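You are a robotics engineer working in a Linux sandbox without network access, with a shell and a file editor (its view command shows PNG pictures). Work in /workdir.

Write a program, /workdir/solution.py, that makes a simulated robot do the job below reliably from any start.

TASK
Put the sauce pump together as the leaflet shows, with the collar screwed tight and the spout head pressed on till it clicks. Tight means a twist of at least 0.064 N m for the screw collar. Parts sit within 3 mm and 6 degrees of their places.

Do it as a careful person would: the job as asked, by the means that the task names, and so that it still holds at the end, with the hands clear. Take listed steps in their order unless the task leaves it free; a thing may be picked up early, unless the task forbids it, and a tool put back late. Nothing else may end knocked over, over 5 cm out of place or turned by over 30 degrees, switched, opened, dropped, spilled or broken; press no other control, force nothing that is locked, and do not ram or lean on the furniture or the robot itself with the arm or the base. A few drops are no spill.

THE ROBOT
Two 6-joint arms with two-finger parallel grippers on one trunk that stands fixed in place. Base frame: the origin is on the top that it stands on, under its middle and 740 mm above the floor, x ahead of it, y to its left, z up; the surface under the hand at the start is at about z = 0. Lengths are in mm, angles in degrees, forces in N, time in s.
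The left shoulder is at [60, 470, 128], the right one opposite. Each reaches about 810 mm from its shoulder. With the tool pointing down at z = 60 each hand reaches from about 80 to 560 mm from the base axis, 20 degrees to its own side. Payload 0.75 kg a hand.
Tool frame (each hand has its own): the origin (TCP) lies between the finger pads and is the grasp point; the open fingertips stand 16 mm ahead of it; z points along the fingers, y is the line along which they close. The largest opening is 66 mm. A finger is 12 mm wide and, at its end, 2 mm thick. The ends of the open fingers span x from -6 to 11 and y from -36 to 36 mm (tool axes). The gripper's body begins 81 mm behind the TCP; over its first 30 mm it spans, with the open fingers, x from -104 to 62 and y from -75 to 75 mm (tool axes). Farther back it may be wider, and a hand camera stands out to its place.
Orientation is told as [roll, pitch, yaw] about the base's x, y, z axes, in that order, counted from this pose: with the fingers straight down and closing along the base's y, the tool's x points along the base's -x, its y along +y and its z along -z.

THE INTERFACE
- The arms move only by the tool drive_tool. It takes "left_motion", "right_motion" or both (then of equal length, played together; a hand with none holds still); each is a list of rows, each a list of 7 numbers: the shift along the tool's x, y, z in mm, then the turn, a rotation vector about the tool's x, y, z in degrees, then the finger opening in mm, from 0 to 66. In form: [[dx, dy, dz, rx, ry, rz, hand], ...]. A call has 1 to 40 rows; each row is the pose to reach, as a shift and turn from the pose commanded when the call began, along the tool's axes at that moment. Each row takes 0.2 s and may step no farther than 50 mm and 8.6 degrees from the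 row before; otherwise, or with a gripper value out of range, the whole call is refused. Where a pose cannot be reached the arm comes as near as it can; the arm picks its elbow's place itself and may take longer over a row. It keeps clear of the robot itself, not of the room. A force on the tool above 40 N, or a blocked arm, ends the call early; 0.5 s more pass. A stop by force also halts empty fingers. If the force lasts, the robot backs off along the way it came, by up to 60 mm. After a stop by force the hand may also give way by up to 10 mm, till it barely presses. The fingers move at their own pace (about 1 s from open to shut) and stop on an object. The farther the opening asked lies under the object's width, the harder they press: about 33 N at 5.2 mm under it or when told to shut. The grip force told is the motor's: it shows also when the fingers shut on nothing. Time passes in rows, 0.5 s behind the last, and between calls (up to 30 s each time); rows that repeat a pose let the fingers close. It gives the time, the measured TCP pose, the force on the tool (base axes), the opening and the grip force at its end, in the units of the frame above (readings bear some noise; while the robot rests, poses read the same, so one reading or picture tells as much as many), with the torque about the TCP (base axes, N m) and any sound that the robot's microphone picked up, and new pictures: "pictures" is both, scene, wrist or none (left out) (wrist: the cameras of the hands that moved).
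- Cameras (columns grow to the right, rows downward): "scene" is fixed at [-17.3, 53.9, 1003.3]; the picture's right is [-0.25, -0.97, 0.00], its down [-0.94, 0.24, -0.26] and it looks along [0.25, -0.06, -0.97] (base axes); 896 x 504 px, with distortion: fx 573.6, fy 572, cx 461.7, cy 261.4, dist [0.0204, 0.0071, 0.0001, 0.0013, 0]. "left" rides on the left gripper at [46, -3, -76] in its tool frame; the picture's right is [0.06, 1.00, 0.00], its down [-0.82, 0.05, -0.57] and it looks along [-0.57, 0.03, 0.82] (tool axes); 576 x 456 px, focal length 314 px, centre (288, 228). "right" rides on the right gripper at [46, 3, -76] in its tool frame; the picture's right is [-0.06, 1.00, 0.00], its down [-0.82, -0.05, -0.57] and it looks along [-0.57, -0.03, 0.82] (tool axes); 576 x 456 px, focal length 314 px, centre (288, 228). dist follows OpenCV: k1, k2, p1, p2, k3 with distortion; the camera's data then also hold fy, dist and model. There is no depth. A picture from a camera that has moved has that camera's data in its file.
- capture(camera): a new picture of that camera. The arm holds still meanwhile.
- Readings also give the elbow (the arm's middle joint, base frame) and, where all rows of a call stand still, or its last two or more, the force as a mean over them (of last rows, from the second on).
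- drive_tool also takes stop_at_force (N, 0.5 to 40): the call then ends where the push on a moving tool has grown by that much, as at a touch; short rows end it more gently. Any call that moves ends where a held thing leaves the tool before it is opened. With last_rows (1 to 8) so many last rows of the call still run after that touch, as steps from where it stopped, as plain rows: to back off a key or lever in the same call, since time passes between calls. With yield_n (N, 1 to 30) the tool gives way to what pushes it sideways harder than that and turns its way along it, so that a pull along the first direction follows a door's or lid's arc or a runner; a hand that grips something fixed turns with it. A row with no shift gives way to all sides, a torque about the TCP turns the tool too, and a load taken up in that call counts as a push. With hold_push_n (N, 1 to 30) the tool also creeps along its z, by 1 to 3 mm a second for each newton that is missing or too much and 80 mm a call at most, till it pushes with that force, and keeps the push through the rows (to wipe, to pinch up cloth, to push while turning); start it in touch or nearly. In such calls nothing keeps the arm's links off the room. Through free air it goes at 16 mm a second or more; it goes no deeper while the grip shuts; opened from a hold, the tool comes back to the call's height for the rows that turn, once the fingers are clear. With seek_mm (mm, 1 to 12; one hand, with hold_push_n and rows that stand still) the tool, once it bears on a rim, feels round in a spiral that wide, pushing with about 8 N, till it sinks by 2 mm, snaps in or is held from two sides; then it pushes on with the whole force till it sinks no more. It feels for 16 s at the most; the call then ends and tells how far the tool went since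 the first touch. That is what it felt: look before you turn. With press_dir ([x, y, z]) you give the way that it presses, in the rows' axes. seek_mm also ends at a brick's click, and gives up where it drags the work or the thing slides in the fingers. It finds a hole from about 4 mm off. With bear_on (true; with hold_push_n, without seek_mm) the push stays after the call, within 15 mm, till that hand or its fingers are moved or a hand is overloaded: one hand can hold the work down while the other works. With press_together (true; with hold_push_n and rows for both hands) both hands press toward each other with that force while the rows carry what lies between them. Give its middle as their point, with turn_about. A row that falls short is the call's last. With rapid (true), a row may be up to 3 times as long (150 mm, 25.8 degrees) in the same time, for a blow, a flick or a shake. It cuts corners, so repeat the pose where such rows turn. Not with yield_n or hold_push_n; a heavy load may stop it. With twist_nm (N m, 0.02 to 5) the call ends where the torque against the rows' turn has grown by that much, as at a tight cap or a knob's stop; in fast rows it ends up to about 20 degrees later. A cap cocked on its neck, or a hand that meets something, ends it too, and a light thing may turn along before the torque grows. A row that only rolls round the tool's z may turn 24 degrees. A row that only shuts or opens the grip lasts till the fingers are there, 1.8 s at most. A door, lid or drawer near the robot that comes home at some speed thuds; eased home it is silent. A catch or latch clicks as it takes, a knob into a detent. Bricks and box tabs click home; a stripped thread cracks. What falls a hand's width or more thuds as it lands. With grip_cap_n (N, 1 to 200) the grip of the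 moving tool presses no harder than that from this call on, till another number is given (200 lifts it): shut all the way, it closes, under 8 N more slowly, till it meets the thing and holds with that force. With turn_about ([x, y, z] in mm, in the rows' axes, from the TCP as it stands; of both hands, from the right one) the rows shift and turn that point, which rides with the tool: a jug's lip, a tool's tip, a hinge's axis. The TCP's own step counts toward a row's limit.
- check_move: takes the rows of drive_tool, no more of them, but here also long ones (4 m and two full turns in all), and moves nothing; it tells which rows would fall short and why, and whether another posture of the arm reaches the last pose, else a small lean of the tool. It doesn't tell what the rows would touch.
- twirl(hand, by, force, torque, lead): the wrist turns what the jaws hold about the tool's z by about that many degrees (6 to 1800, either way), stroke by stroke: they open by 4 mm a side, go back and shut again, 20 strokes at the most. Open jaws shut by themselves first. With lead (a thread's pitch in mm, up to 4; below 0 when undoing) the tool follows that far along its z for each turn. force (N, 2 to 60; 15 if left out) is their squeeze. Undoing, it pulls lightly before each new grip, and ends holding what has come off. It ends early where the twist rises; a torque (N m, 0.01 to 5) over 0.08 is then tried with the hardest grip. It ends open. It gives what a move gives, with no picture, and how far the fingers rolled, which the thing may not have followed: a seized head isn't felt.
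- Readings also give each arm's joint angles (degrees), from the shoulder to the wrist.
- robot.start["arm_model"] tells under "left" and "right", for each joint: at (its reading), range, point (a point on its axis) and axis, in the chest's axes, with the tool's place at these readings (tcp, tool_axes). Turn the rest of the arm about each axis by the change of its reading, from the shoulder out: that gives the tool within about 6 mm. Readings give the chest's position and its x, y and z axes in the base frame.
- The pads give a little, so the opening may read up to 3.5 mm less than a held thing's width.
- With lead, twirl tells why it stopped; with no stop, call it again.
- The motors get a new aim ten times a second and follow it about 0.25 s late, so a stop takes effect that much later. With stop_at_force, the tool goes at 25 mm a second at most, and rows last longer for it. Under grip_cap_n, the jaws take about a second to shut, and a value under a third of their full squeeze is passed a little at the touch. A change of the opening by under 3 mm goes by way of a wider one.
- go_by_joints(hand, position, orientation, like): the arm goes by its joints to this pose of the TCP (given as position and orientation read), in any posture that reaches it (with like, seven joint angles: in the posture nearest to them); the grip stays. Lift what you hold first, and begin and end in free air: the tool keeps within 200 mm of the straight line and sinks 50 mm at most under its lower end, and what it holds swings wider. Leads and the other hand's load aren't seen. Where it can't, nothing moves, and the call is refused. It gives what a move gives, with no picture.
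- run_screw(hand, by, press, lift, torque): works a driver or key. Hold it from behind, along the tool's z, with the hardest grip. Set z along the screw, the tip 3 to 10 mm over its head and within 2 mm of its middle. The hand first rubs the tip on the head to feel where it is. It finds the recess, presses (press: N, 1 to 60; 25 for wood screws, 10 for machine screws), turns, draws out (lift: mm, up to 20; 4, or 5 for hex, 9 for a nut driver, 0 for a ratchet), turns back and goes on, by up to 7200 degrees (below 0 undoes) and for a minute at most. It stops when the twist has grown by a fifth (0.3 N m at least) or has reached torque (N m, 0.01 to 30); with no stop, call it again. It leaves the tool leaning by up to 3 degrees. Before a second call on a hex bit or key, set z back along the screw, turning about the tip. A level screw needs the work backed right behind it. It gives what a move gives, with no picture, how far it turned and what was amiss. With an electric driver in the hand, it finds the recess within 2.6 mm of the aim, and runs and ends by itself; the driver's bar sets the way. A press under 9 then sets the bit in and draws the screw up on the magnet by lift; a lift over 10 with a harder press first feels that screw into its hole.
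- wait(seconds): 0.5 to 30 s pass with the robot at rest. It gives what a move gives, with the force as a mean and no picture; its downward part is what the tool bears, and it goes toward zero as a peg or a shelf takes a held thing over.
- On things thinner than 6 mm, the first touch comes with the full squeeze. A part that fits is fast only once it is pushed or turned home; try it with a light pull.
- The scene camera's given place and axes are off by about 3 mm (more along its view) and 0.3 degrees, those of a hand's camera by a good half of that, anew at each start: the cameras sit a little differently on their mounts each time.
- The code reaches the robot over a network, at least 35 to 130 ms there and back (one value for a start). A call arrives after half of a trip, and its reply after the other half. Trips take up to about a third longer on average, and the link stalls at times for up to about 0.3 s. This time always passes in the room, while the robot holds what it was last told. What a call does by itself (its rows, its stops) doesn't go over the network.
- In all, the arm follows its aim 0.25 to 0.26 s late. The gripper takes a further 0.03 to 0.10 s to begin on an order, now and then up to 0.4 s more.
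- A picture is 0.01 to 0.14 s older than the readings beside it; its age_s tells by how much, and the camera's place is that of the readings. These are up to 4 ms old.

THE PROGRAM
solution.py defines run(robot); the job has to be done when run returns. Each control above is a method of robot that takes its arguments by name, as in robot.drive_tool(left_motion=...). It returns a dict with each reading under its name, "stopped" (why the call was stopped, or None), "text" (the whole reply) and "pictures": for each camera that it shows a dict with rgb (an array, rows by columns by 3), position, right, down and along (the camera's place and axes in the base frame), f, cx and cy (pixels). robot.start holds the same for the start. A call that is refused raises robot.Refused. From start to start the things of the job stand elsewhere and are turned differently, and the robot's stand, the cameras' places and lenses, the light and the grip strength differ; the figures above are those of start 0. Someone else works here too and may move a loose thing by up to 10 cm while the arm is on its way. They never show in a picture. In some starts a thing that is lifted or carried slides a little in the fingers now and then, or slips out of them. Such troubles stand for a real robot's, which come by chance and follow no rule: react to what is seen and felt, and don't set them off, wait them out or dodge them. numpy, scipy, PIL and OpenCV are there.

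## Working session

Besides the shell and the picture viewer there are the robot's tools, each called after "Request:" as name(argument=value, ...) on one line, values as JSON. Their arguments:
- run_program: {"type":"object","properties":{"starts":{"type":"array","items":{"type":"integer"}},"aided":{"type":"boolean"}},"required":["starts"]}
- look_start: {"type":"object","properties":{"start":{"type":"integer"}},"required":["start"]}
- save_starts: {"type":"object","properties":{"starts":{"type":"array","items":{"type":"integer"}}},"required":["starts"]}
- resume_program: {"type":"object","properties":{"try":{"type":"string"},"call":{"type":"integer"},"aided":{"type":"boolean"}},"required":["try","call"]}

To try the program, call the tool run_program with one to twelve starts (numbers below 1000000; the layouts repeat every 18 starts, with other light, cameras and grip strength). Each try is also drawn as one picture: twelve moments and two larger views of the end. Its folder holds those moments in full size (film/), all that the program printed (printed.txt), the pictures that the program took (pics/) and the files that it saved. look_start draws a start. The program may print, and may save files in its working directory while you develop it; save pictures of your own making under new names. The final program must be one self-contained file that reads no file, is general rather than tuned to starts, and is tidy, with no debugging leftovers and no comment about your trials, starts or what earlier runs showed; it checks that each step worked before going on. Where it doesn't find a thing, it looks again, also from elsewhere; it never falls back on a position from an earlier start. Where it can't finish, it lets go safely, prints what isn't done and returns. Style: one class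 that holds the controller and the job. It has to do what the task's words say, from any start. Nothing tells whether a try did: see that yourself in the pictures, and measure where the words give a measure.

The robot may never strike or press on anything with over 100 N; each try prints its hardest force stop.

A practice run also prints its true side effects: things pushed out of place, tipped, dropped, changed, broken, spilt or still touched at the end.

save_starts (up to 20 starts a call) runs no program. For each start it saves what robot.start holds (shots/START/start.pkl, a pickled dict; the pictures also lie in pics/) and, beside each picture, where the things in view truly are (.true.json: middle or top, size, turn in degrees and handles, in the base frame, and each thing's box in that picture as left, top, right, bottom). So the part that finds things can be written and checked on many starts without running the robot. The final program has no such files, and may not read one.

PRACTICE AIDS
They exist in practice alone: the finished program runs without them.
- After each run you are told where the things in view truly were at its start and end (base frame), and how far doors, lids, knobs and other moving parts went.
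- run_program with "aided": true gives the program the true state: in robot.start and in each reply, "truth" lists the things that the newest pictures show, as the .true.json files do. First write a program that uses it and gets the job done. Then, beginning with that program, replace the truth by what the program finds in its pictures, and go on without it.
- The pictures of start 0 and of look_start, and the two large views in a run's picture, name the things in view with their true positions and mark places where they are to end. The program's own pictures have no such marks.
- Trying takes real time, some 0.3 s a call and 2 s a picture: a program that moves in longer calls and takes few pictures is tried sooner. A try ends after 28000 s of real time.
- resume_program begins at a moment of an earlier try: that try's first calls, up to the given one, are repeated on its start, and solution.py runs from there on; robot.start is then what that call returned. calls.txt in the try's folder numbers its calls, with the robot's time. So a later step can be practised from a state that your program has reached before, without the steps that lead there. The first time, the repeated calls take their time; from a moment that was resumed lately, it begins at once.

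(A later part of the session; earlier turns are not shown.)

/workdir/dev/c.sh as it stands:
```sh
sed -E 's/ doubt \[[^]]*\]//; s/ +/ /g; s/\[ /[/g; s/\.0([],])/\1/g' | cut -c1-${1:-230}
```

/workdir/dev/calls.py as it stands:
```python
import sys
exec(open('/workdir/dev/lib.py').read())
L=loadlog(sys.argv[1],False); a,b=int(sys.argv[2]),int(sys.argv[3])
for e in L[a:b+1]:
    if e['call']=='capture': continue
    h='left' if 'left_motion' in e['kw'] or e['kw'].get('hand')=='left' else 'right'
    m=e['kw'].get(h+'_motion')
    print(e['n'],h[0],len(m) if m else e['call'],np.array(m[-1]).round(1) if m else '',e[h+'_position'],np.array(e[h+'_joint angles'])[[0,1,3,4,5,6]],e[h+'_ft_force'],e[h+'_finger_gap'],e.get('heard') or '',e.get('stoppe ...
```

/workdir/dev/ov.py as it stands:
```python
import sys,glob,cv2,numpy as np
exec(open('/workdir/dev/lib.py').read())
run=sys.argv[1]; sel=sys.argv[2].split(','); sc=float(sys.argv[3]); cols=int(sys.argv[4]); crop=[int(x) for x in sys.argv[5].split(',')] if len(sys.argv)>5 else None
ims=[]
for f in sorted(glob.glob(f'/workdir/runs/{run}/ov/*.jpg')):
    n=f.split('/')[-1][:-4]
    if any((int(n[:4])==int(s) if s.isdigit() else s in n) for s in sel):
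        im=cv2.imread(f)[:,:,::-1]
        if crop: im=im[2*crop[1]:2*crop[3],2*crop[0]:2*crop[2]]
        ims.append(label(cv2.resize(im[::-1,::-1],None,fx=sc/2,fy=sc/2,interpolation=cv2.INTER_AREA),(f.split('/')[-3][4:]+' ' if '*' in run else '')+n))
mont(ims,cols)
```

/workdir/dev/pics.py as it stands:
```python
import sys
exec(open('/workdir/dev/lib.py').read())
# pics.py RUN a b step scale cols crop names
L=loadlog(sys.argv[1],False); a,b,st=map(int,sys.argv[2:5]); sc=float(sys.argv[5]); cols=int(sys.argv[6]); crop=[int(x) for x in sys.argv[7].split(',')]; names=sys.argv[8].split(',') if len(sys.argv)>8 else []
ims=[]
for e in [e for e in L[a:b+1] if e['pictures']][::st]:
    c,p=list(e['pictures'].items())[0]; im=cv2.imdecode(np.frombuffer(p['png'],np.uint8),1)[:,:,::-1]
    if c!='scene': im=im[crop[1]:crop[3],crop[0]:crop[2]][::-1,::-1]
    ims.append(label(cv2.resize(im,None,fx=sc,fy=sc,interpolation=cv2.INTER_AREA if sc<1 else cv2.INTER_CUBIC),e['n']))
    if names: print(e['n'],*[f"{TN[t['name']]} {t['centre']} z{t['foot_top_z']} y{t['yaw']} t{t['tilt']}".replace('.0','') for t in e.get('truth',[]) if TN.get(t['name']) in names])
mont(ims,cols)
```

```bash
cd /workdir && cat runs/023_start14/dev.txt | bash dev/c.sh 190 | grep -v '>>' | sed -n 1,140p
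```

```text
40 scan lid 1 t6 [263 335 19] y177 t0 m0.54 s136 | [590 -331 19] y70 t0 m0.28 s163 | lid:[268, 337, 19] z[4, 33] yaw-3.0 tilt0
40 scan lid tray 1 t2 [260 332 8] y87 t0 m0.33 s78 | [261 336 7] y87 t0 m0.32 s78 | lid tray:[268, 337, 5] z[0, 10] yaw-93.0 tilt0
40 scan parts tray 1 t5 [293 -119 7] y90 t0 m0.40 s114 | [292 -119 7] y90 t0 m0.40 s114 | parts tray:[300, -120, 8] z[0, 16] yaw-90.0 tilt0
40 scan jar 1 t4 [256 101 42] y85 t0 m0.47 s117 | [202 201 42] y-1 t0 m0.27 s126 | jar:[259, 101, 43] z[0, 85] yaw85.0 tilt0
40 cal 19 t4.3 ('lid', array([0. , 3.9, 3.2]), np.float64(0.7)) ('lid tray', array([0.4, 6.5, 5.8]), np.float64(0.63)) ('parts tray', array([0.5, 7.6, -1.2]), np.float64(0.56)) ('jar', array
40 scan leaflet 19 t10 [578 100 134] y-0 t60 m0.59 s493 | [581 102 131] y-0 t60 m0.58 s494 | leaflet:?
40 scan collar 19 t4 [258 -233 9] y0 t0 m0.54 s1032 | [545 -256 8] y-0 t0 m0.14 s613 | collar:[258, -232, 9] z[0, 17] yaw95.0 tilt0
40 scan head 19 t10 [413 -156 21] y-23 t0 m0.50 s1005 | head:[437, -167, 21] z[4, 37] yaw67.0 tilt0
40 scan barrel 19 t6 [440 41 52] y-0 t0 m0.58 s897 | barrel:[440, 40, 51] z[0, 102] yaw27.0 tilt0
40 scan plunger 19 t4 [223 -170 47] y0 t0 m0.65 s648 | plunger:[222, -169, 47] z[4, 90] yaw-79.0 tilt0
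40 scan spring 19 t5 [410 -59 22] y0 t0 m0.49 s662 | [528 -323 19] y0 t0 m0.26 s441 | spring:[409, -59, 22] z[4, 40] yaw32.0 tilt0
40 scan ball 19 t7 [350 -144 11] y3 t0 m0.45 s363 | [528 -334 9] y0 t0 m0.32 s169 | ball:[349, -144, 12] z[4, 20] yaw-173.0 tilt0
51 PRINT Setback: the jar's label wasn't found.
92 scan lid 1 t3 [266 337 20] y177 t0 m0.72 s215 | [591 254 20] y0 t0 m0.52 s37 | lid:[268, 337, 19] z[4, 33] yaw-3.0 tilt0
92 scan lid tray 1 t1 [266 338 8] y87 t0 m0.70 s107 | [266 338 8] y87 t0 m0.70 s107 | lid tray:[268, 337, 5] z[0, 10] yaw-93.0 tilt0
92 scan parts tray 1 t3 [103 345 8] y88 t0 m0.33 s42 | [108 346 7] y87 t0 m0.32 s43 | parts tray:[300, -120, 8] z[0, 16] yaw-90.0 tilt0
92 scan jar 1 t2 [487 208 42] y90 t0 m0.38 s48 | [487 213 42] y90 t0 m0.36 s50 | jar:[259, 101, 43] z[0, 85] yaw85.0 tilt0
92 scan parts tray 1 t5 [249 -289 7] y176 t0 m0.36 s24 | [298 -246 7] y86 t0 m0.29 s37 | parts tray:[300, -120, 8] z[0, 16] yaw-90.0 tilt0
92 scan jar 1 t3 [259 100 42] y84 t0 m0.42 s156 | [253 34 41] y85 t0 m0.34 s99 | jar:[259, 101, 43] z[0, 85] yaw85.0 tilt0
92 scan parts tray 1 t2 [460 374 7] y177 t0 m0.35 s23 | [371 188 6] y87 t0 m0.18 s42 | parts tray:[300, -120, 8] z[0, 16] yaw-90.0 tilt0
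92 scan jar 1 t2 [257 74 42] y85 t0 m0.27 s56 | [248 -11 41] y84 t0 m0.31 s36 | jar:[259, 101, 43] z[0, 85] yaw85.0 tilt0
92 scan parts tray 1 t4 [299 -153 7] y86 t0 m0.28 s56 | [300 -153 7] y86 t0 m0.28 s56 | parts tray:[300, -120, 8] z[0, 16] yaw-90.0 tilt0
92 scan jar 1 t3 [165 340 41] y87 t0 m0.58 s60 | [261 100 41] y85 t0 m0.49 s76 | jar:[259, 101, 43] z[0, 85] yaw85.0 tilt0
92 scan parts tray 1 t4 [302 -113 12] y90 t0 m0.43 s88 | [299 -126 4] y90 t0 m0.38 s89 | parts tray:[300, -120, 8] z[0, 16] yaw-90.0 tilt0
92 scan parts tray 1 t3 [300 -117 8] y90 t0 m0.33 s50 | [298 -142 9] y89 t0 m0.35 s36 | parts tray:[300, -120, 8] z[0, 16] yaw-90.0 tilt0
92 scan parts tray 1 t3 [299 -118 10] y91 t0 m0.44 s70 | [299 -118 10] y91 t0 m0.44 s70 | parts tray:[300, -120, 8] z[0, 16] yaw-90.0 tilt0
92 scan parts tray 1 t3 [416 -120 7] y90 t0 m0.29 s30 | [337 -119 7] y90 t0 m0.32 s25 | parts tray:[300, -120, 8] z[0, 16] yaw-90.0 tilt0
92 scan parts tray 1 t2 [186 198 6] y86 t0 m0.09 s42 | [234 194 6] y87 t0 m0.08 s49 | parts tray:[300, -120, 8] z[0, 16] yaw-90.0 tilt0
92 scan parts tray 1 t3 [300 -119 7] y90 t0 m0.61 s60 | [300 -119 7] y90 t0 m0.61 s60 | parts tray:[300, -120, 8] z[0, 16] yaw-90.0 tilt0
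92 cal 19 t2.2 ('lid', array([-0.5, 3. , 0.1]), np.float64(0.7)) ('lid tray', array([-0.4, 2.8, -0.1]), np.float64(0.54)) ('jar', array([-0.5, 2.9, -2.3]), np.float64(0.11)) ('parts tray', a
92 scan jar 19 t43 [260 101 42] y85 t0 m0.56 s1383 | [265 153 42] y85 t0 m0.31 s1242 | jar:[259, 101, 43] z[0, 85] yaw85.0 tilt0
92 cal 19 t3.0 ('lid', array([0.3, 1. , 0.6]), np.float64(0.7)) ('lid tray', array([0.2, 0.9, 0.5]), np.float64(0.62)) ('parts tray', array([0.3, 2.9, -0.5]), np.float64(0.56)) ('jar', array
92 scan leaflet 19 t9 [588 98 129] y0 t59 m0.56 s461 | [589 99 130] y-0 t59 m0.55 s448 | leaflet:?
92 scan collar 19 t3 [261 -232 10] y-0 t0 m0.56 s844 | collar:[258, -232, 9] z[0, 17] yaw95.0 tilt0
92 scan head 19 t9 [415 -156 21] y-23 t0 m0.49 s872 | head:[437, -167, 21] z[4, 37] yaw67.0 tilt0
92 scan barrel 19 t5 [443 41 52] y0 t0 m0.57 s1178 | barrel:[440, 40, 51] z[0, 102] yaw27.0 tilt0
92 scan plunger 19 t5 [225 -170 48] y-0 t0 m0.63 s851 | [535 47 43] y-0 t0 m0.20 s631 | plunger:[222, -169, 47] z[4, 90] yaw-79.0 tilt0
92 scan spring 19 t4 [413 -59 23] y0 t0 m0.49 s718 | [525 -327 21] y0 t0 m0.23 s376 | spring:[409, -59, 22] z[4, 40] yaw32.0 tilt0
92 scan ball 19 t7 [353 -145 12] y2 t0 m0.42 s306 | [536 -338 6] y2 t0 m0.31 s166 | ball:[349, -144, 12] z[4, 20] yaw-173.0 tilt0
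98 label: jar yaw 85 jar:[259, 101, 43] z[0, 85] yaw85.0 tilt0
98 CHECKPOINT cal
98 plan lid left 0.4 22 [32. -6. 138. -1. 49. 27.] [262. 101. 77.] t0.1
100 sight lid by [0. 0. -0.1 -0. 0.1 0.8] m0.70 s181 at [270.2 338.2 4.8] yaw177 tilt0.0 lid:[268, 337, 19] z[4, 33] yaw-3.0 tilt0
102 sight lid by [0. 0. 0. 0. -0.2 1.1] m0.70 s181 at [270.3 338. 5.1] yaw177 tilt0.0 lid:[268, 337, 19] z[4, 33] yaw-3.0 tilt0
105 sight lid by [0. 0.1 -0. 0.1 0.3 1.3] m0.69 s171 at [270.3 338.3 5.3] yaw177 tilt0.1 lid:[268, 337, 19] z[4, 33] yaw-3.0 tilt0
108 check_hold lid by [-0. 0.2 0.1 0.1 0.1 -0.1] m0.68 s142 at [270.8 338.3 37.4] yaw177 tilt0.4 in [4.1 0.1 31. ] lid:[268, 338, 51] z[35, 66] yaw-3.0 tilt0
112 check_hold lid by [-0. -0. -0. -0. -0. 0.1] m0.68 s142 at [259.2 75.3 106.2] yaw85 tilt0.1 in [4. 0.1 31. ] lid:[256, 75, 120] z[105, 135] yaw-95.0 tilt0
114 check_hold lid by [0. 0. -0. 0. -0. 0.] m0.69 s142 at [262.1 100.4 100.4] yaw85 tilt0.2 in [4. 0.1 31. ] lid:[259, 100, 114] z[99, 129] yaw-95.0 tilt0
125 lower lid from 20.0 to 0.7 off [0.2 -1. ] F[-0.3 -0.2 13.1] gap49.6
132 is_seated lid by [0.1 0.1 0.2 0.4 -0.7 0.3] m0.72 s450 at [262.2 100.4 77.7] yaw85 tilt0.2 lid:[259, 100, 92] z[77, 106] yaw-95.0 tilt0
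132 DONE lid:[259, 100, 92] z[77, 106] yaw-95.0 tilt0 
132 CHECKPOINT lid
132 plan barrel left 1.7 22 [49. 40. 54. -1. 75. 2.] [262. 100. 24.] t0.3
134 sight barrel by [-0. -0. 0. 0.1 0.6 1.6] m0.54 s139 at [443.4 41.2 1.6] yaw0 tilt0.0 barrel:[440, 40, 51] z[0, 102] yaw27.0 tilt0
136 sight barrel by [-0. -0. 0. -0.2 -0.1 1.5] m0.52 s145 at [443.1 41.1 1.5] yaw0 tilt0.0 barrel:[440, 40, 51] z[0, 102] yaw27.0 tilt0
139 sight barrel by [-0. -0. -0. 0. 0. 1.9] m0.51 s143 at [443.2 41.1 1.9] yaw0 tilt0.0 barrel:[440, 40, 51] z[0, 102] yaw27.0 tilt0
142 check_hold barrel by [-0.1 -0.9 0. -1.5 0.1 -0.2] m0.53 s109 at [441.4 40.8 26.1] yaw0 tilt0.5 in [21.8 0.1 101.1] barrel:[438, 41, 75] z[24, 126] yaw29.0 tilt0
145 check_hold barrel by [0. -0.3 -0. -0.4 0. -0.1] m0.61 s109 at [278.1 79.7 128.4] yaw-5 tilt0.5 in [21.4 0.1 101. ] barrel:[275, 80, 177] z[126, 228] yaw24.0 tilt0
145 sight_pump lid by [0. -0.1 -0. 0.1 0. 0.6] m0.70 s69 at [262.4 100.4 78. ] yaw85 tilt0.1 lid:[259, 100, 92] z[77, 106] yaw-95.0 tilt0
147 check_hold barrel by [0.1 -0. -0. -0.1 -0.1 0.2] m0.53 s109 at [261.8 99.8 120.6] yaw-5 tilt0.5 in [21.3 -0. 101.2] barrel:[259, 100, 169] z[118, 220] yaw24.0 tilt1
147 sight_pump lid by [0. -0.1 -0. -0.1 0. 0.2] m0.69 s205 at [262.2 100.4 78.1] yaw85 tilt0.1 lid:[259, 100, 92] z[77, 106] yaw-95.0 tilt0
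170 lower barrel from 94.0 to 17.4 off [1.2 -2.7] F[0.7 -1.2 13.5] gap30.7
184 lower barrel from 11.4 to 1.2 off [1.1 -1.9] F[0.4 1.7 12.2] gap30.7
184 turn_in -30 deg 17.4 -> 1.2
191 sight_pump lid by [-0. 0.1 -0.2 -0.4 -0.4 -0.4] m0.70 s370 at [261.8 100.1 77.7] yaw85 tilt0.2 lid:[259, 100, 92] z[77, 106] yaw-95.0 tilt0
191 is_seated barrel by [0.1 0.2 0. -1.3 0.1 1.4] m0.67 s212 at [260.5 100.1 26.2] yaw-35 tilt0.2 barrel:[258, 99, 75] z[24, 126] yaw-5.0 tilt0
191 DONE barrel:[258, 99, 75] z[24, 126] yaw-5.0 tilt0 
191 CHECKPOINT barrel
191 plan ball left 5.0 22 [66. 57. 41. -5. 53. 8.] [261. 100. 129.] t0.8
193 sight ball by [-0. -0. -1.3 1.4 -1.5 -0.1] m0.50 s35 at [354. -146. 3.9] yaw1 tilt0.0 ball:[349, -144, 12] z[4, 20] yaw-173.0 tilt0
195 sight ball by [-0. -0. 1. 0.4 -1.3 -1.2] m0.49 s35 at [354.3 -147.4 2.8] yaw2 tilt0.0 ball:[349, -144, 12] z[4, 20] yaw-173.0 tilt0
200 sight ball by [0. -0. -0.7 0.1 0.7 -0.6] m0.53 s35 at [354.5 -146.7 3.4] yaw1 tilt0.0 ball:[349, -144, 12] z[4, 20] yaw-173.0 tilt1
207 sight_pump lid by [-0.1 0. 0. 0.3 0. 0.4] m0.61 s66 at [262.1 100.1 78.2] yaw85 tilt0.1 lid:[259, 100, 92] z[77, 106] yaw-95.0 tilt0
207 sight_pump barrel by [0.2 0.1 -0. -0.3 0.2 1. ] m0.60 s41 at [260.5 100.2 26.2] yaw-35 tilt0.4 barrel:[258, 99, 75] z[24, 126] yaw-5.0 tilt0
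209 sight_pump lid by [0. -0.1 0. -0.3 -0. 0. ] m0.68 s173 at [261.9 100. 78.2] yaw85 tilt0.1 lid:[259, 100, 92] z[77, 106] yaw-95.0 tilt0
209 sight_pump barrel by [-0.2 -0.1 0. 0.2 -0.1 0.4] m0.62 s142 at [260.5 100.1 26.6] yaw-35 tilt0.2 barrel:[258, 99, 75] z[24, 126] yaw-5.0 tilt0
214 lower ball from 110.0 to 100.7 off [-1.3 -1.3] F[-0.4 -0.3 2.8] gap14.3
221 sight_pump lid by [0.1 0. -0. -0.1 0.1 0.1] m0.66 s106 at [261.7 100.1 78.2] yaw85 tilt0.2 lid:[259, 100, 92] z[77, 106] yaw-95.0 tilt0
221 sight_pump barrel by [0. 0.2 0. 1.1 -0.4 0.2] m0.63 s81 at [261.5 99.9 26.9] yaw-35 tilt0.4 barrel:[259, 99, 75] z[24, 126] yaw-5.0 tilt0
221 DONE ball:[259, 99, 36] z[26, 47] yaw-53.0 tilt89 
221 CHECKPOINT ball
221 plan spring none t0.6
221 plan spring right 2.1 22 [48. 45. 56. 1. 82. 19.] [130. -40. 0.] t0.9
224 sight spring by [0. 0. -0. 0.7 -0.9 1.5] m0.52 s93 at [413.2 -60. 5.5] yaw0 tilt0.0 spring:[409, -60, 22] z[4, 40] yaw32.0 tilt0
227 sight spring by [-0. -0. 0. 0.2 0.6 -0.4] m0.46 s95 at [413.4 -59.4 3.6] yaw0 tilt0.0 spring:[409, -60, 22] z[4, 40] yaw32.0 tilt0
230 sight spring by [0. -0. -0. -0.5 -0.4 0.6] m0.46 s95 at [412.9 -59.8 4.6] yaw-0 tilt0.0 spring:[409, -60, 22] z[4, 40] yaw32.0 tilt0
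241 lower spring from 14.0 to -0.2 off [1.4 0.6] F[0.1 -1.4 14.4] gap23.2
245 sight spring by [0. 0. 0. -1. -0.9 -0.2] m0.41 s94 at [130.5 -40.2 -0.2] yaw0 tilt0.0 spring:[127, -40, 18] z[0, 36] yaw31.0 tilt0
245 plan spring left 0.6 22 [83. 38. 70. -1. 73. -54.] [262. 99. 114.] t0.2
248 sight spring by [-0. -0. 0. -1.3 -0.2 0.7] m0.45 s94 at [129.2 -40.4 0.7] yaw0 tilt0.0 spring:[127, -40, 18] z[0, 36] yaw31.0 tilt0
251 sight spring by [-0. -0. 0. -0.2 -0.5 -0.3] m0.52 s95 at [129.1 -40.8 -0.3] yaw0 tilt0.0 spring:[127, -40, 18] z[0, 36] yaw31.0 tilt0
254 sight spring by [-0. -0. 0. 0.1 0.4 1. ] m0.44 s95 at [129.1 -40.5 1. ] yaw0 tilt0.0 spring:[127, -40, 18] z[0, 36] yaw31.0 tilt0
260 sight_pump lid by [0.1 -0. 0.1 0. -0. 0.1] m0.68 s87 at [261.8 100.1 78.4] yaw85 tilt0.2 lid:[259, 100, 92] z[77, 106] yaw-95.0 tilt0
260 sight_pump barrel by [-0. -0.1 -0. 0.3 -0.1 -0. ] m0.67 s88 at [261.8 99.8 27. ] yaw-35 tilt0.3 barrel:[259, 99, 75] z[24, 126] yaw-5.0 tilt0
262 sight_pump lid by [-0.2 -0.1 -0.1 0.1 0. -0.3] m0.67 s237 at [261.9 100.1 78.1] yaw85 tilt0.1 lid:[259, 100, 92] z[77, 106] yaw-95.0 tilt0
262 sight_pump barrel by [-0.1 -0.2 -0. 0.4 -0.3 0. ] m0.65 s166 at [262.4 99.4 26.7] yaw-35 tilt0.2 barrel:[259, 99, 75] z[24, 126] yaw-5.0 tilt0
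271 lower spring from 86.0 to 70.5 off [0.5 -1.6] F[1.7 -3.3 9.3] gap23.9
279 lower spring from 77.4 to 64.8 off [1.4 -2.6] F[3.6 -4.7 7.2] gap23.6
284 lower spring from 71.6 to 69.8 off [0.9 -0.8] F[2.2 -1. 12.3] gap23.2
296 lower spring from 76.7 to 63.5 off [1.5 -2.6] F[1.2 -2.6 7.6] gap23.2
302 lower spring from 70.1 to 63.0 off [2.5 -0.1] F[3. -1.6 9.2] gap23.2
307 lower spring from 69.9 to 66.7 off [1.7 -1.5] F[1.2 -4.6 11. ] gap23.2
314 lower spring from 73.6 to 62.7 off [1.1 0.4] F[1.1 -1.4 10.6] gap23.2
320 lower spring from 69.6 to 63.0 off [-0.8 -2.4] F[0.3 -1.5 7.1] gap23.2
324 lower spring from 69.8 to 71.6 off [-0.6 -1.8] F[1.7 -3.7 13.3] gap23.2
335 lower spring from 78.6 to 66.9 off [0.5 -2.9] F[3. -3.4 10.9] gap23.2
340 lower spring from 73.9 to 71.7 off [-0.5 -1.9] F[2. -1.6 14.5] gap23.2
352 lower spring from 78.5 to 65.0 off [4.5 -2.3] F[4.5 -5.4 11.5] gap23.2
359 lower spring from 71.9 to 62.0 off [0.1 0.1] F[-0.2 -1.3 11.2] gap23.2
367 sight_pump lid by [0.2 0. -0.1 -1. 2.5 0.2] m0.66 s88 at [260.9 102.6 78.3] yaw85 tilt0.2 lid:[258, 102, 92] z[77, 106] yaw-95.0 tilt0
367 sight_pump barrel by [-0.2 -0.1 -0. -0.5 0.9 0.1] m0.61 s44 at [261. 102.9 27. ] yaw-35 tilt0.3 barrel:[257, 103, 75] z[24, 126] yaw-5.0 tilt0
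367 DONE spring:[261, 98, 138] z[116, 159] yaw130.0 tilt29 
367 CHECKPOINT spring
367 plan plunger none t0.5
367 plan plunger right 1.6 22 [60. 5. 113. 1. 65. 1.] [130. -40. 0.] t1.1
370 sight plunger by [-0.1 0. -0. 0.3 -0.1 1.9] m0.51 s108 at [225.4 -169.6 5.9] yaw-0 tilt0.1 plunger:[222, -169, 47] z[4, 90] yaw-79.0 tilt0
372 sight plunger by [-0. 0. -0. 0.1 -0.2 1.5] m0.31 s118 at [225.5 -169.8 5.5] yaw-0 tilt0.0 plunger:[222, -169, 47] z[4, 90] yaw-79.0 tilt0
376 sight plunger by [-0. 0. -0. 0.1 0. 1.7] m0.26 s123 at [225.6 -169.8 5.7] yaw-0 tilt0.0 plunger:[222, -169, 47] z[4, 90] yaw-79.0 tilt0
376 PRINT Setback: the plunger wasn't where it had been.
384 scan plunger 3 t0 [225 -170 49] y-0 t0 m0.63 s262 | plunger:[222, -169, 47] z[4, 90] yaw-79.0 tilt0
384 plan plunger none t0.6
384 plan plunger right 1.6 22 [60. 5. 113. 1. 66. -29.] [130. -40. 0.] t1.3
386 sight plunger by [-0. 0. -0. 0.6 0.5 1.9] m0.41 s108 at [225.7 -169.4 5.9] yaw-0 tilt0.0 plunger:[222, -169, 47] z[4, 90] yaw-79.0 tilt0
388 sight plunger by [-0. 0. -0. -0.1 -0.2 1.5] m0.30 s116 at [225.6 -169.6 5.5] yaw-0 tilt0.0 plunger:[222, -169, 47] z[4, 90] yaw-79.0 tilt0
392 sight plunger by [-0. 0. 0. -0.1 -0.3 1.2] m0.27 s122 at [225.6 -169.9 5.2] yaw-0 tilt0.0 plunger:[222, -169, 47] z[4, 90] yaw-79.0 tilt0
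392 PRINT Setback: the plunger wasn't where it had been.
400 scan plunger 3 t0 [225 -170 49] y0 t0 m0.64 s262 | plunger:[222, -169, 47] z[4, 90] yaw-79.0 tilt0
400 plan plunger none t0.6
400 plan plunger right 1.6 22 [60. 5. 113. 1. 66. 30.] [130. -40. 0.] t1.2
402 sight plunger by [-0.1 0. -0. 0.4 0.1 1.9] m0.64 s107 at [225.6 -169.9 5.9] yaw-0 tilt0.1 plunger:[222, -169, 47] z[4, 90] yaw-79.0 tilt0
404 sight plunger by [-0. 0. 0. 0. 0. 1.7] m0.63 s117 at [225.6 -169.9 5.7] yaw-0 tilt0.0 plunger:[222, -169, 47] z[4, 90] yaw-79.0 tilt0
407 sight plunger by [-0. 0. 0. -0.1 0.1 1.2] m0.61 s122 at [225.5 -169.8 5.2] yaw-0 tilt0.0 plunger:[222, -169, 47] z[4, 90] yaw-79.0 tilt0
410 check_hold plunger by [-0.1 -0.5 0. -0.2 0. -0.3] m0.62 s78 at [226.3 -170.3 36.9] yaw-0 tilt0.8 in [4. 0. 77.3] plunger:[223, -170, 78] z[35, 121] yaw-79.0 tilt0
413 check_hold plunger by [0. 0.6 -0. 0.1 -0.1 -0.1] m0.61 s78 at [131.1 -39.8 12.1] yaw-0 tilt0.4 in [4.1 -0.1 77.2] plunger:[128, -39, 53] z[10, 96] yaw-79.0 tilt0
417 lower plunger from 14.0 to 1.9 off [0.6 2.8] F[1.6 3.5 12.4] gap10.8
421 sight plunger by [-0. -0. 0. -0.4 -1.8 1. ] m0.55 s113 at [130.3 -38.9 1. ] yaw-0 tilt0.0 plunger:[127, -38, 43] z[0, 86] yaw-78.0 tilt0
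421 plan plunger left 0.4 22 [82. 36. 66. -1. 79. 35.] [261. 103. 91.] t0.3
424 sight plunger by [-0.1 0. 0. -0.2 0.8 1.3] m0.54 s110 at [130. -38.1 1.3] yaw-0 tilt0.1 plunger:[127, -38, 43] z[0, 86] yaw-78.0 tilt0
426 sight plunger by [-0. 0. 0. -0. 0. 1.4] m0.53 s118 at [130. -38.1 1.4] yaw-0 tilt0.1 plunger:[127, -38, 43] z[0, 86] yaw-78.0 tilt0
430 sight plunger by [-0.1 0. 0. 0. -0.1 1.9] m0.52 s123 at [130.1 -38.2 1.9] yaw-0 tilt0.1 plunger:[127, -38, 43] z[0, 86] yaw-78.0 tilt0
```

View /workdir/start0/pics/000_scene.png

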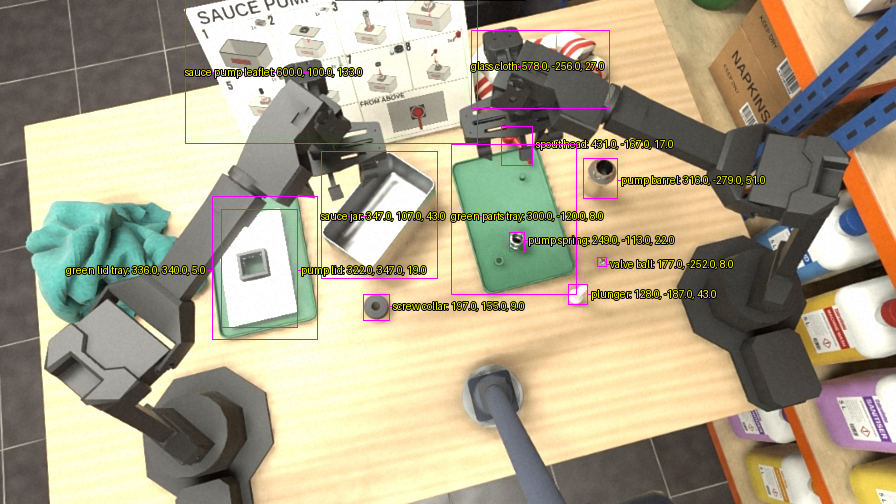

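```bash
cd /workdir && cat runs/023_start14/dev.txt | bash dev/c.sh 170 | grep -v '>>' | sed -n 141,215p; python dev/ov.py 023_start14 370,372,376,402,404,407 1.0 3 130,130,450,456
```

```text
433 check_hold plunger by [-0.2 -0.3 -0. -0. 0.2 -0.4] m0.56 s67 at [127.7 -37.2 30.3] yaw-1 tilt0.5 in [3. 0.2 75.2] plunger:[125, -38, 71] z[28, 114] yaw-79.0 tilt1
436 check_hold plunger by [0.2 0.3 -0. -0. -0.1 0.2] m0.49 s68 at [275.8 82.7 151. ] yaw-6 tilt0.5 in [3. 0.2 75.4] plunger:[273, 83, 192] z[149, 235] yaw-84.0 tilt0
436 sight_pump lid by [-0. -0. 0.1 0.1 -0.3 0.3] m0.65 s97 at [261. 102.4 78.5] yaw85 tilt0.1 lid:[258, 102, 92] z[77, 106] yaw-95.0 tilt0
436 sight_pump barrel by [0.1 -0.2 0. 0. 0.3 0.1] m0.53 s90 at [261.1 102.9 27.4] yaw-35 tilt0.5 barrel:[257, 103, 75] z[24, 126] yaw-5.0 tilt0
442 PRINT Setback: the hand didn't get to its pose.
448 check_hold plunger by [0.5 -0.4 0. -0.2 0.4 0.1] m0.10 s69 at [278.2 82.7 149.3] yaw-5 tilt0.7 in [2.8 0.5 75.5] plunger:[271, 86, 197] z[150, 243] yaw-84.0 tilt16
448 sight_pump lid by [0. -0. -0.1 -0. 0.2 -0.1] m0.59 s99 at [260.9 102.6 78.4] yaw85 tilt0.2 lid:[258, 102, 92] z[77, 106] yaw-95.0 tilt0
448 sight_pump barrel by [0.1 0. 0. 0.9 -0.8 -0.3] m0.39 s90 at [262. 102.4 27. ] yaw-35 tilt0.5 barrel:[259, 102, 75] z[24, 126] yaw-5.0 tilt0
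450 check_hold plunger by [0.5 -0.2 0. 1.4 0.2 0.1] m0.20 s76 at [260.7 103.5 136.1] yaw-5 tilt0.5 in [4.1 0.7 79.5] plunger:[254, 106, 187] z[141, 234] yaw-84.0 tilt17
450 sight_pump lid by [-0.2 -0.2 -0.1 0.1 -0.1 -0.3] m0.65 s240 at [261. 102.5 78.1] yaw85 tilt0.3 lid:[258, 102, 92] z[77, 106] yaw-95.0 tilt0
450 sight_pump barrel by [0.1 -0.1 0. 0.3 -0. -0.2] m0.41 s174 at [262.6 102.1 26.5] yaw-35 tilt0.8 barrel:[259, 102, 75] z[24, 126] yaw-5.0 tilt0
466 lower plunger from 50.0 to 0.6 off [0.6 -4.2] F[1.6 -4.2 12. ] gap10.8
473 sight_pump lid by [0.2 0.2 0.1 2. -2.1 -0.2] m0.56 s375 at [263. 100.4 77.9] yaw85 tilt0.1 lid:[260, 100, 92] z[77, 106] yaw-95.0 tilt0
473 sight_pump barrel by [-0.1 -0.1 -0. 0.3 -0.2 -0.2] m0.44 s201 at [264.7 100. 26. ] yaw-35 tilt0.6 barrel:[260, 100, 75] z[24, 126] yaw-5.0 tilt0
473 is_seated plunger by [-0.2 -0.5 -0. -3.4 2.7 -6.2] m0.27 s107 at [260.1 102.5 83.8] yaw-5 tilt0.6 plunger:[249, 106, 146] z[102, 191] yaw-89.0 tilt38
473 PRINT Setback: the plunger didn't sit in its place.
481 scan plunger 3 t1 [220 200 41] y0 t0 m0.47 s19 | [312 77 42] y-0 t0 m0.44 s5 | plunger:[249, 106, 146] z[102, 191] yaw-89.0 tilt38
485 scan plunger 2 t0 [228 198 132] y-0 t0 m0.15 s252 | plunger:[249, 106, 146] z[102, 191] yaw-89.0 tilt38
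489 scan plunger 2 t0 plunger:[249, 106, 146] z[102, 191] yaw-89.0 tilt38
489 plan plunger none t0.5
489 plan plunger none t1.7
489 PRINT Setback: no way was found to take the plunger.
497 scan plunger 3 t1 [212 201 39] y-0 t0 m0.31 s45 | [475 -65 42] y-0 t0 m0.11 s116 | plunger:[249, 106, 146] z[102, 191] yaw-89.0 tilt38
501 scan plunger 2 t0 [228 198 131] y-0 t0 m0.13 s249 | plunger:[249, 106, 146] z[102, 191] yaw-89.0 tilt38
505 scan plunger 2 t0 plunger:[79, 70, 10] z[-11, 31] yaw119.0 tilt95
505 plan plunger none t0.7
505 plan plunger none t2.2
505 PRINT Setback: no way was found to take the plunger.
513 scan plunger 3 t1 [110 88 41] y0 t0 m0.22 s270 | [308 2 44] y0 t0 m0.55 s16 | plunger:[79, 70, 10] z[-11, 31] yaw119.0 tilt95
517 scan plunger 2 t0 [282 5 42] y-0 t0 m0.00 s0 | plunger:[79, 70, 10] z[-11, 31] yaw119.0 tilt95
521 scan plunger 2 t0 [299 97 132] y-0 t0 m0.09 s230 | plunger:[79, 70, 10] z[-11, 31] yaw119.0 tilt95
521 scan plunger 3 t4 [81 71 9] y40 t95 m0.61 s311 | [81 71 9] y40 t95 m0.61 s311 | plunger:[79, 70, 10] z[-11, 31] yaw119.0 tilt95
525 scan plunger 2 t1 [82 70 11] y40 t95 m0.64 s197 | [82 70 11] y40 t95 m0.64 s195 | plunger:[79, 70, 10] z[-11, 31] yaw119.0 tilt95
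525 plan plunger none t0.0
525 plan plunger none t0.1
525 PRINT Setback: no way was found to take the plunger.
526 PRINT Not fitted: plunger, collar, head
```

View /workdir/view/a.png

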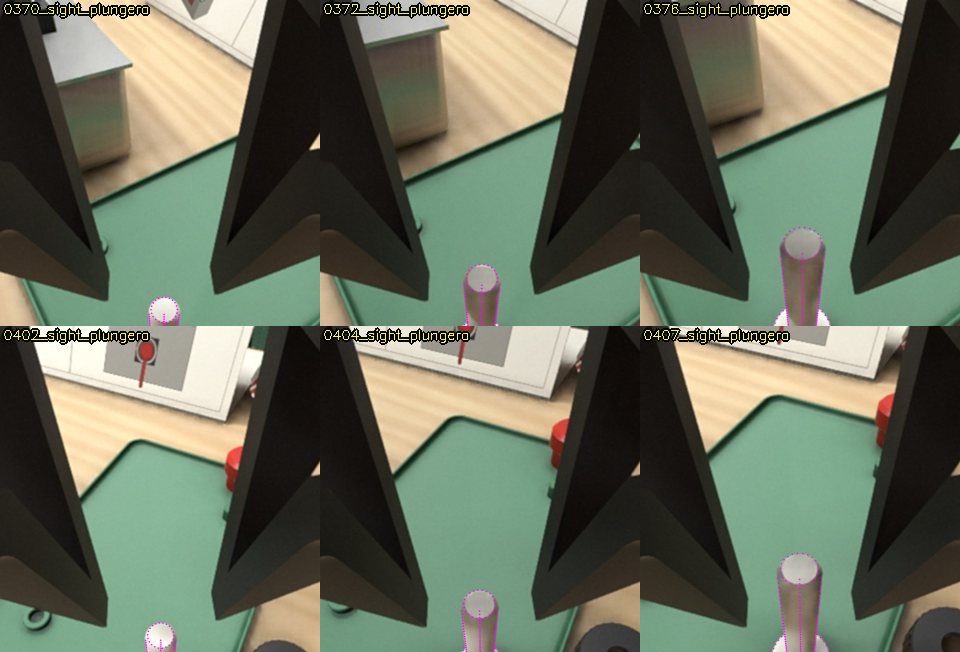

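```bash
cd /workdir && python dev/calls.py 023_start14 208 214 | bash dev/c.sh; echo; python dev/calls.py 023_start14 261 272 | bash dev/c.sh; echo;  python dev/calls.py 023_start14 146 170 | bash dev/c.sh; grep -n "" runs/023_start14/calls.txt | sed -n '265,268p'; cat dev/lib.py | head -70
```

```text
208 l 9 [25.7 -0.8 -7. -0. -0. -0. 0. ] [259.5, 101, 160] [60.7 -4. 112.8 2.7 42.2 -7.7] [-1.7, 0.6, 0.3] 14.3 
209 l 1 [0. 0. 0. 0. 0. 0. 0.] [259.4, 101.1, 159.8] [60.7 -3.9 112.8 2.7 42.2 -7.7] [-1, 1.8, 0.6] 14.3 
210 l 8 [1. -0.3 1.2 -0. 0. -0. 0. ] [260.7, 101.9, 159] [60.6 -4.1 113.2 2.4 41.7 -7.4] [-0.1, 0.4, 1.4] 14.3 
211 l 8 [0.2 -0.9 0.5 0.1 0.1 0.2 0. ] [259.8, 101.5, 158.9] [60.7 -4.1 113.2 2.5 41.7 -7.6] [1, -0.6, 3.3] 14.3 
212 l 2 [1.9 -0.6 3.5 0.1 -0. -0. 0. ] [258.4, 100.8, 155.4] [60.8 -3.7 113.4 2.9 41.5 -7.6] [-0.7, -1.1, 2.8] 14.3 
213 l 2 [1.9 -0.2 3.5 0. -0. -0. 0. ] [258.6, 100.9, 150.6] [60.8 -3.4 113.9 3. 40.5 -7.6] [0.6, -1.2, 2.9] 14.3 
214 l 2 [1. -0. 1.7 0. 0. 0. 0. ] [258.7, 100.6, 149.2] [60.8 -3.2 114.1 3. 40.3 -7.6] [-0.4, -0.3, 2.8] 14.3 

261 l 9 [25.8 -0.8 8.1 0. -0. -0. 0. ] [264.1, 99.3, 177.2] [61.5 13.2 82.5 -0.6 84.9 9.5] [0.8, -1.4, 3.5] 23.9 
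262 l 1 [0. 0. 0. 0. 0. 0. 0.] [264, 99.3, 177] [61.5 13.2 82.5 -0.6 84.9 9.5] [0.1, -1.4, 2.7] 23.9 
263 l 8 [0.1 0. 2.3 0. 0. 0.1 0. ] [264.6, 99.9, 174.8] [61.3 13.4 82.7 -0.5 84.7 9.2] [0.8, -0.6, 2.1] 23.9 
264 l 8 [-0.1 -0.2 0.9 -0.1 0. 0. 0. ] [263.9, 99.8, 173.9] [61.5 13.3 82.9 -0.7 84.6 9.3] [-0.3, 1.9, 1] 23.9 
265 l 8 [-0.5 0.3 0.4 0. 0. -0.1 0. ] [264.5, 98.9, 173.4] [61.4 13.6 82.6 -0.6 84.6 9.3] [-0.9, 0.4, 1.6] 23.9 
266 l 8 [0.4 0.2 0. -0. 0. -0. 0. ] [264.6, 99.4, 173.8] [61.4 13.4 82.8 -0.7 84.5 9.3] [0, 0.1, 1.8] 23.9 
267 l 2 [-0. -0.1 4. 0. 0. 0. 0. ] [264.1, 99.6, 169.9] [61.5 13.5 83.4 -0.7 83.8 9.4] [1.1, -0.9, 2.3] 23.9 
268 l 2 [-0. -0.1 4. 0. 0. 0. 0. ] [263.6, 99.4, 166] [61.5 13.5 84.1 -0.7 83.2 9.4] [1.2, -0.9, 2.2] 23.9 
269 l 2 [-0. -0.1 4. 0. 0. 0. 0. ] [263.5, 99.5, 161.4] [61.5 13.6 84.8 -0.7 82.3 9.4] [0.7, -1.6, 3.4] 23.9 
270 l 2 [-0. -0.1 4. 0. 0. 0. 0. ] [263.8, 99.3, 159.1] [61.6 13.6 85.3 -0.8 81.6 9.5] [2.1, -3.1, 7.9] 23.9 
271 l 2 [-0. -0.1 4. 0. 0. 0. 0. ] [264.8, 98.3, 158] [61.5 13.6 85.5 -0.8 81. 9.5] [1.7, -3.3, 9.3] 23.9 
272 l 1 [0. 0. 0. 0. 0. 0. 0.] [264.9, 98.3, 157.9] [61.5 13.6 85.6 -0.8 80.9 9.5] [3.2, -4.4, 8.3] 23.9 

146 l 9 [26.6 -0.8 2.9 -0. 0.3 0. 0. ] [263.7, 102.1, 221.8] [62.2 5.4 85.1 -2.5 80. 10.4] [0.8, 0.3, 0.7] 30.7 
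147 l 1 [0. 0. 0. 0. 0. 0. 0.] [263.6, 102.1, 221.6] [62.2 5.4 85.1 -2.5 80. 10.4] [0.2, -0.8, 0.8] 30.7 
148 l 8 [0.5 -0.2 1.6 -0.1 0. 0. 0. ] [262.5, 102.1, 220.1] [62.4 5.3 85.6 -2.7 79.6 10.5] [0.4, 0.3, 1.2] 30.7 
149 l 8 [-0.3 0.5 -0.3 -0.2 -0. 0.1 0. ] [263.2, 102.3, 219.6] [62.3 5.4 85.5 -2.7 79.7 10.3] [-0.2, 0.5, -0.4] 30.7 
150 l 2 [0.7 -0.1 3.9 0. -0. -0.1 0. ] [263.4, 101.8, 216.9] [62.3 5.4 86. -2.7 79.1 10.3] [0.3, -1.6, 1.6] 30.7 
151 l 2 [0.7 -0.1 3.9 0. -0. -0.1 0. ] [263.1, 101.9, 211.8] [62.4 5.4 86.9 -2.7 78.2 10.4] [1.1, -1.8, 1.7] 30.7 
152 l 2 [0.7 -0.1 3.9 0. -0. 0. 0. ] [262.9, 101.9, 209.1] [62.4 5.4 87.5 -2.7 77.6 10.4] [0.1, -0.9, 2] 30.7 
153 l 2 [0.7 -0.1 3.9 0. -0. 0. 0. ] [263.3, 101.4, 205.6] [62.4 5.5 88.1 -2.7 76.9 10.5] [-0.3, -1.4, 2.3] 30.7 
154 l 2 [0.7 -0.1 3.9 0. -0. 0. 0. ] [262.9, 101.8, 200.9] [62.4 5.5 88.9 -2.7 76. 10.5] [0.5, -1.4, 1.5] 30.7 
155 l 2 [0.7 -0.1 3.9 0. -0. 0. 0. ] [263.1, 101.6, 197.1] [62.4 5.6 89.5 -2.7 75.3 10.6] [0.8, -0.8, 2.9] 30.7 
156 l 2 [0.7 -0.1 3.9 0. 0. 0. 0. ] [263.4, 101.3, 193.7] [62.4 5.7 90.1 -2.7 74.7 10.6] [0.5, -0.3, 2] 30.7 
157 l 2 [0.7 0. 3.9 -0. -0. 0. 0. ] [262.7, 101.6, 189.7] [62.4 5.8 90.7 -2.8 74. 10.6] [0.7, -0.1, 1.3] 30.7 
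158 l 2 [0.7 0. 3.9 -0. -0. 0. 0. ] [262.8, 102.2, 185.4] [62.4 5.8 91.6 -2.8 73.2 10.6] [0.5, -0.4, 0.7] 30.7 
159 l 2 [0.7 0. 3.9 -0. -0. 0. 0. ] [262.6, 102.4, 181.8] [62.4 5.8 92.2 -2.8 72.5 10.6] [1, -1.8, 2.9] 30.7 
160 l 2 [0.7 0. 3.9 -0. -0. 0. 0. ] [262.5, 102.4, 177.2] [62.4 6. 92.9 -2.8 71.7 10.7] [1, -1.6, 1.1] 30.7 
161 l 2 [0.7 0. 3.9 -0. -0. 0. 0. ] [262.6, 101.8, 173.5] [62.4 6.1 93.5 -2.8 70.9 10.7] [0.2, -1.7, 1.3] 30.7 
162 l 2 [0.7 0. 3.9 -0. -0. 0. 0. ] [262.7, 101.8, 169.5] [62.4 6.3 93.9 -2.8 70.3 10.7] [-0.4, -0.9, 1.2] 30.7 
163 l 2 [0.7 -0.1 3.9 0. 0. 0. 0. ] [262.9, 101.6, 165.8] [62.4 6.4 94.5 -2.8 69.5 10.7] [0.6, -1.2, 1.8] 30.7 
164 l 2 [0.7 -0.1 3.9 0. 0. 0. 0. ] [262.7, 101.9, 162] [62.4 6.4 95.2 -2.8 68.8 10.8] [0.6, -0.9, 1.6] 30.7 
165 l 2 [0.7 -0.1 3.9 0. 0. 0. 0. ] [262.8, 101.6, 157.7] [62.4 6.7 95.7 -2.8 68. 10.8] [-0.1, -0.4, 2.2] 30.7 
166 l 2 [0.7 -0.1 3.9 0. 0. 0. 0. ] [262.8, 102, 153] [62.4 6.9 96.4 -2.9 67.3 10.9] [-0.8, -0.7, 2] 30.7 
167 l 2 [0.7 -0.1 3.9 0. 0. 0. 0. ] [262.9, 101.3, 149.8] [62.4 7.1 96.7 -2.9 66.6 11. ] [0.6, -0.5, 1.1] 30.7 
168 l 2 [0.7 -0.1 3.9 0. 0. 0. 0. ] [262.6, 102, 145.8] [62.4 7.1 97.4 -2.9 65.8 11. ] [1.4, -0.6, 2] 30.7 
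169 l 2 [0.7 -0.1 3.9 0. 0. 0. 0. ] [263.2, 100.9, 143.5] [62.4 7.4 97.6 -3. 65.3 11.1] [0.6, 0.1, 5.4] 30.7 
170 l 2 [0.7 -0.1 3.9 0. 0. 0. 0. ] [263.9, 100.2, 143.5] [62.5 7.4 97.7 -3.1 64.8 11.1] [0.7, -1.2, 13.5] 30.7 
265:265 599.2 s drive_tool
266:266 601.5 s drive_tool
267:267 602.5 s drive_tool
268:268 603.5 s drive_tool
import glob, os, pickle, json, sys, time
for _f in sorted(glob.glob('/workdir/src/[1-4]*.py')):
    exec(compile(open(_f).read(), _f, 'exec'))
np.set_printoptions(precision=2, suppress=True, linewidth=200)
def load(run):
    L = pickle.load(open(glob.glob(f'/workdir/runs/{run}/log.pkl')[0],'rb'))
    for e in L:
        for c,p in e.get('pictures',{}).items():
            p['rgb'] = cv2.imdecode(np.frombuffer(p['png'],np.uint8),1)[:,:,::-1].copy()
    return L
def mont(ims,cols,out='/workdir/view/a.png'):
    H=max(i.shape[0] for i in ims); W=max(i.shape[1] for i in ims)
    rows=(len(ims)+cols-1)//cols
    M=np.zeros((H*rows,W*cols,3),np.uint8)
    for k,i in enumerate(ims): M[k//cols*H:k//cols*H+i.shape[0],k%cols*W:k%cols*W+i.shape[1]]=i if i.ndim==3 else i[...,None]
    cv2.imwrite(out,M[:,:,::-1])
def dots(im,uv,col=(255,0,255),sc=1,org=(0,0),r=8):
    for u,v in uv:
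        if abs(u)<3000 and abs(v)<3000: cv2.circle(im,(int(round(((u-org[0]+.5)*sc-.5)*8)),int(round(((v-org[1]+.5)*sc-.5)*8))),r,col,-1,cv2.LINE_AA,3)
    return im
def label(im,s):
    im=np.ascontiguousarray(im); cv2.putText(im,str(s),(3,13),0,.45,(0,0,0),3); cv2.putText(im,str(s),(3,13),0,.45,(255,255,0),1); return im
exec(open('/workdir/dev/shapes.py').read())
def read_of(e,h): return frame(e[h+'_position'],Rotation.from_euler('xyz',e[h+'_orientation'],degrees=True).as_matrix()@DOWN)
def view_of(e,c,errors=None):
    rd={h:read_of(e,h) for h in SIDE}; q={h:np.array(e[h+'_joint angles'])[[0,1,3,4,5,6]] for h in SIDE}
    v=make_view(c,e['pictures'][c],rd,q,e[c+'_finger_gap'] if c!='scene' else 0)
    set_camera(v,errors or noerr()); return v
def noerr(): return dict(left=np.zeros(20),right=np.zeros(20),scene=np.zeros(6))
def show(v,bodies,others=(),sc=1,crop=None,gamma=1,flip=False,found=False):
    im=v.rgb if gamma==1 else (255*(v.rgb/255.)**gamma).astype(np.uint8)
    org=(0,0)
    if crop is not None:
        c,w=crop; c=project(v,np.array(c,float))[0] if len(c)==3 else c
        org=(int(c[0]-w/2),int(c[1]-w/2)); im=cv2.warpAffine(im,np.array([[1.,0,-org[0]],[0,1,-org[1]]]),(w,w))
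    im=cv2.resize(im,None,fx=sc,fy=sc,interpolation=cv2.INTER_CUBIC if sc>1 else cv2.INTER_AREA)
    for b in bodies:
        rows,pl,n=seen_edges(v,b,others); k=(in_sight(v,pl)|(b.shape is v.fingers))&(rows[:,9]>0)
        dots(im,pl[k],(255,0,255),sc,org,7)
    return np.ascontiguousarray(im[::-1,::-1]) if flip else im
TN={'sauce jar':'jar','pump lid':'lid','pump barrel':'barrel','valve ball':'ball','pump spring':'spring','plunger':'plunger','screw collar':'collar','spout head':'head','green parts tray':'parts tray','green lid tray':'lid tray'}
def true_pose(t):
    n=TN[t['name']]; p=np.array([*t['centre'][:2],t['foot_top_z'][0]]); yaw=t['yaw']
    if n=='head': yaw-=90; p[:2]-=27.5*np.array([np.cos(np.radians(yaw)),np.sin(np.radians(yaw))])
    return upright(p,yaw)
def true_bodies(L,spread=(.1,.1,.4,.5,.5,.2)):
    B={}
    for e in L:
        for t in e.get('truth',[]):
            n=TN.get(t['name'])
            if n and n not in B: B[n]=Record(name=n,shape=mk(n.split()[-1]),pose=true_pose(t),guess=true_pose(t),spread=np.array(spread),hand=None)
    return B
def loadlog(run,pics=True):
    f=open(glob.glob(f'/workdir/runs/{run}/log.pkl')[0],'rb'); L=[]
    while True:
        try: e=pickle.load(f)
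        except EOFError: break
        if pics:
            for p in e['pictures'].values(): p['rgb']=cv2.imdecode(np.frombuffer(p['png'],np.uint8),1)[:,:,::-1].copy()
        L.append(e)
    return L
def shot_truth(s):
    T={}
    for k in (s%18,s%18+18):
        for f in glob.glob(f'/workdir/shots/{k}/pics/*.true.json'):
            j=json.load(open(f))
            for t in (j if isinstance(j,list) else j.get('things',j.get('truth'))): T.setdefault(TN.get(t['name'],t['name']),t)
    return T
```

```bash
cd /workdir && python dev/pics.py 023_start14 254 280 1 2.0 3 200,40,380,240 spring,barrel
```

```text
254 barrel [259, 99, 75] z[24, 126] y-5 t0 spring [127, -40, 18] z[0, 36] y31 t0
257 barrel [259, 99, 75] z[24, 126] y-5 t0 spring [126, -40, 47] z[28, 65] y31 t0
260 barrel [259, 99, 75] z[24, 126] y-5 t0 spring [275, 80, 170] z[152, 188] y115 t0
262 barrel [259, 99, 75] z[24, 126] y-5 t0 spring [258, 99, 162] z[144, 180] y115 t0
272 barrel [259, 99, 75] z[24, 126] y-5 t0 spring [259, 99, 143] z[123, 163] y117 t6
280 barrel [258, 101, 75] z[24, 126] y-4 t0 spring [261, 98, 139] z[117, 161] y122 t24
```

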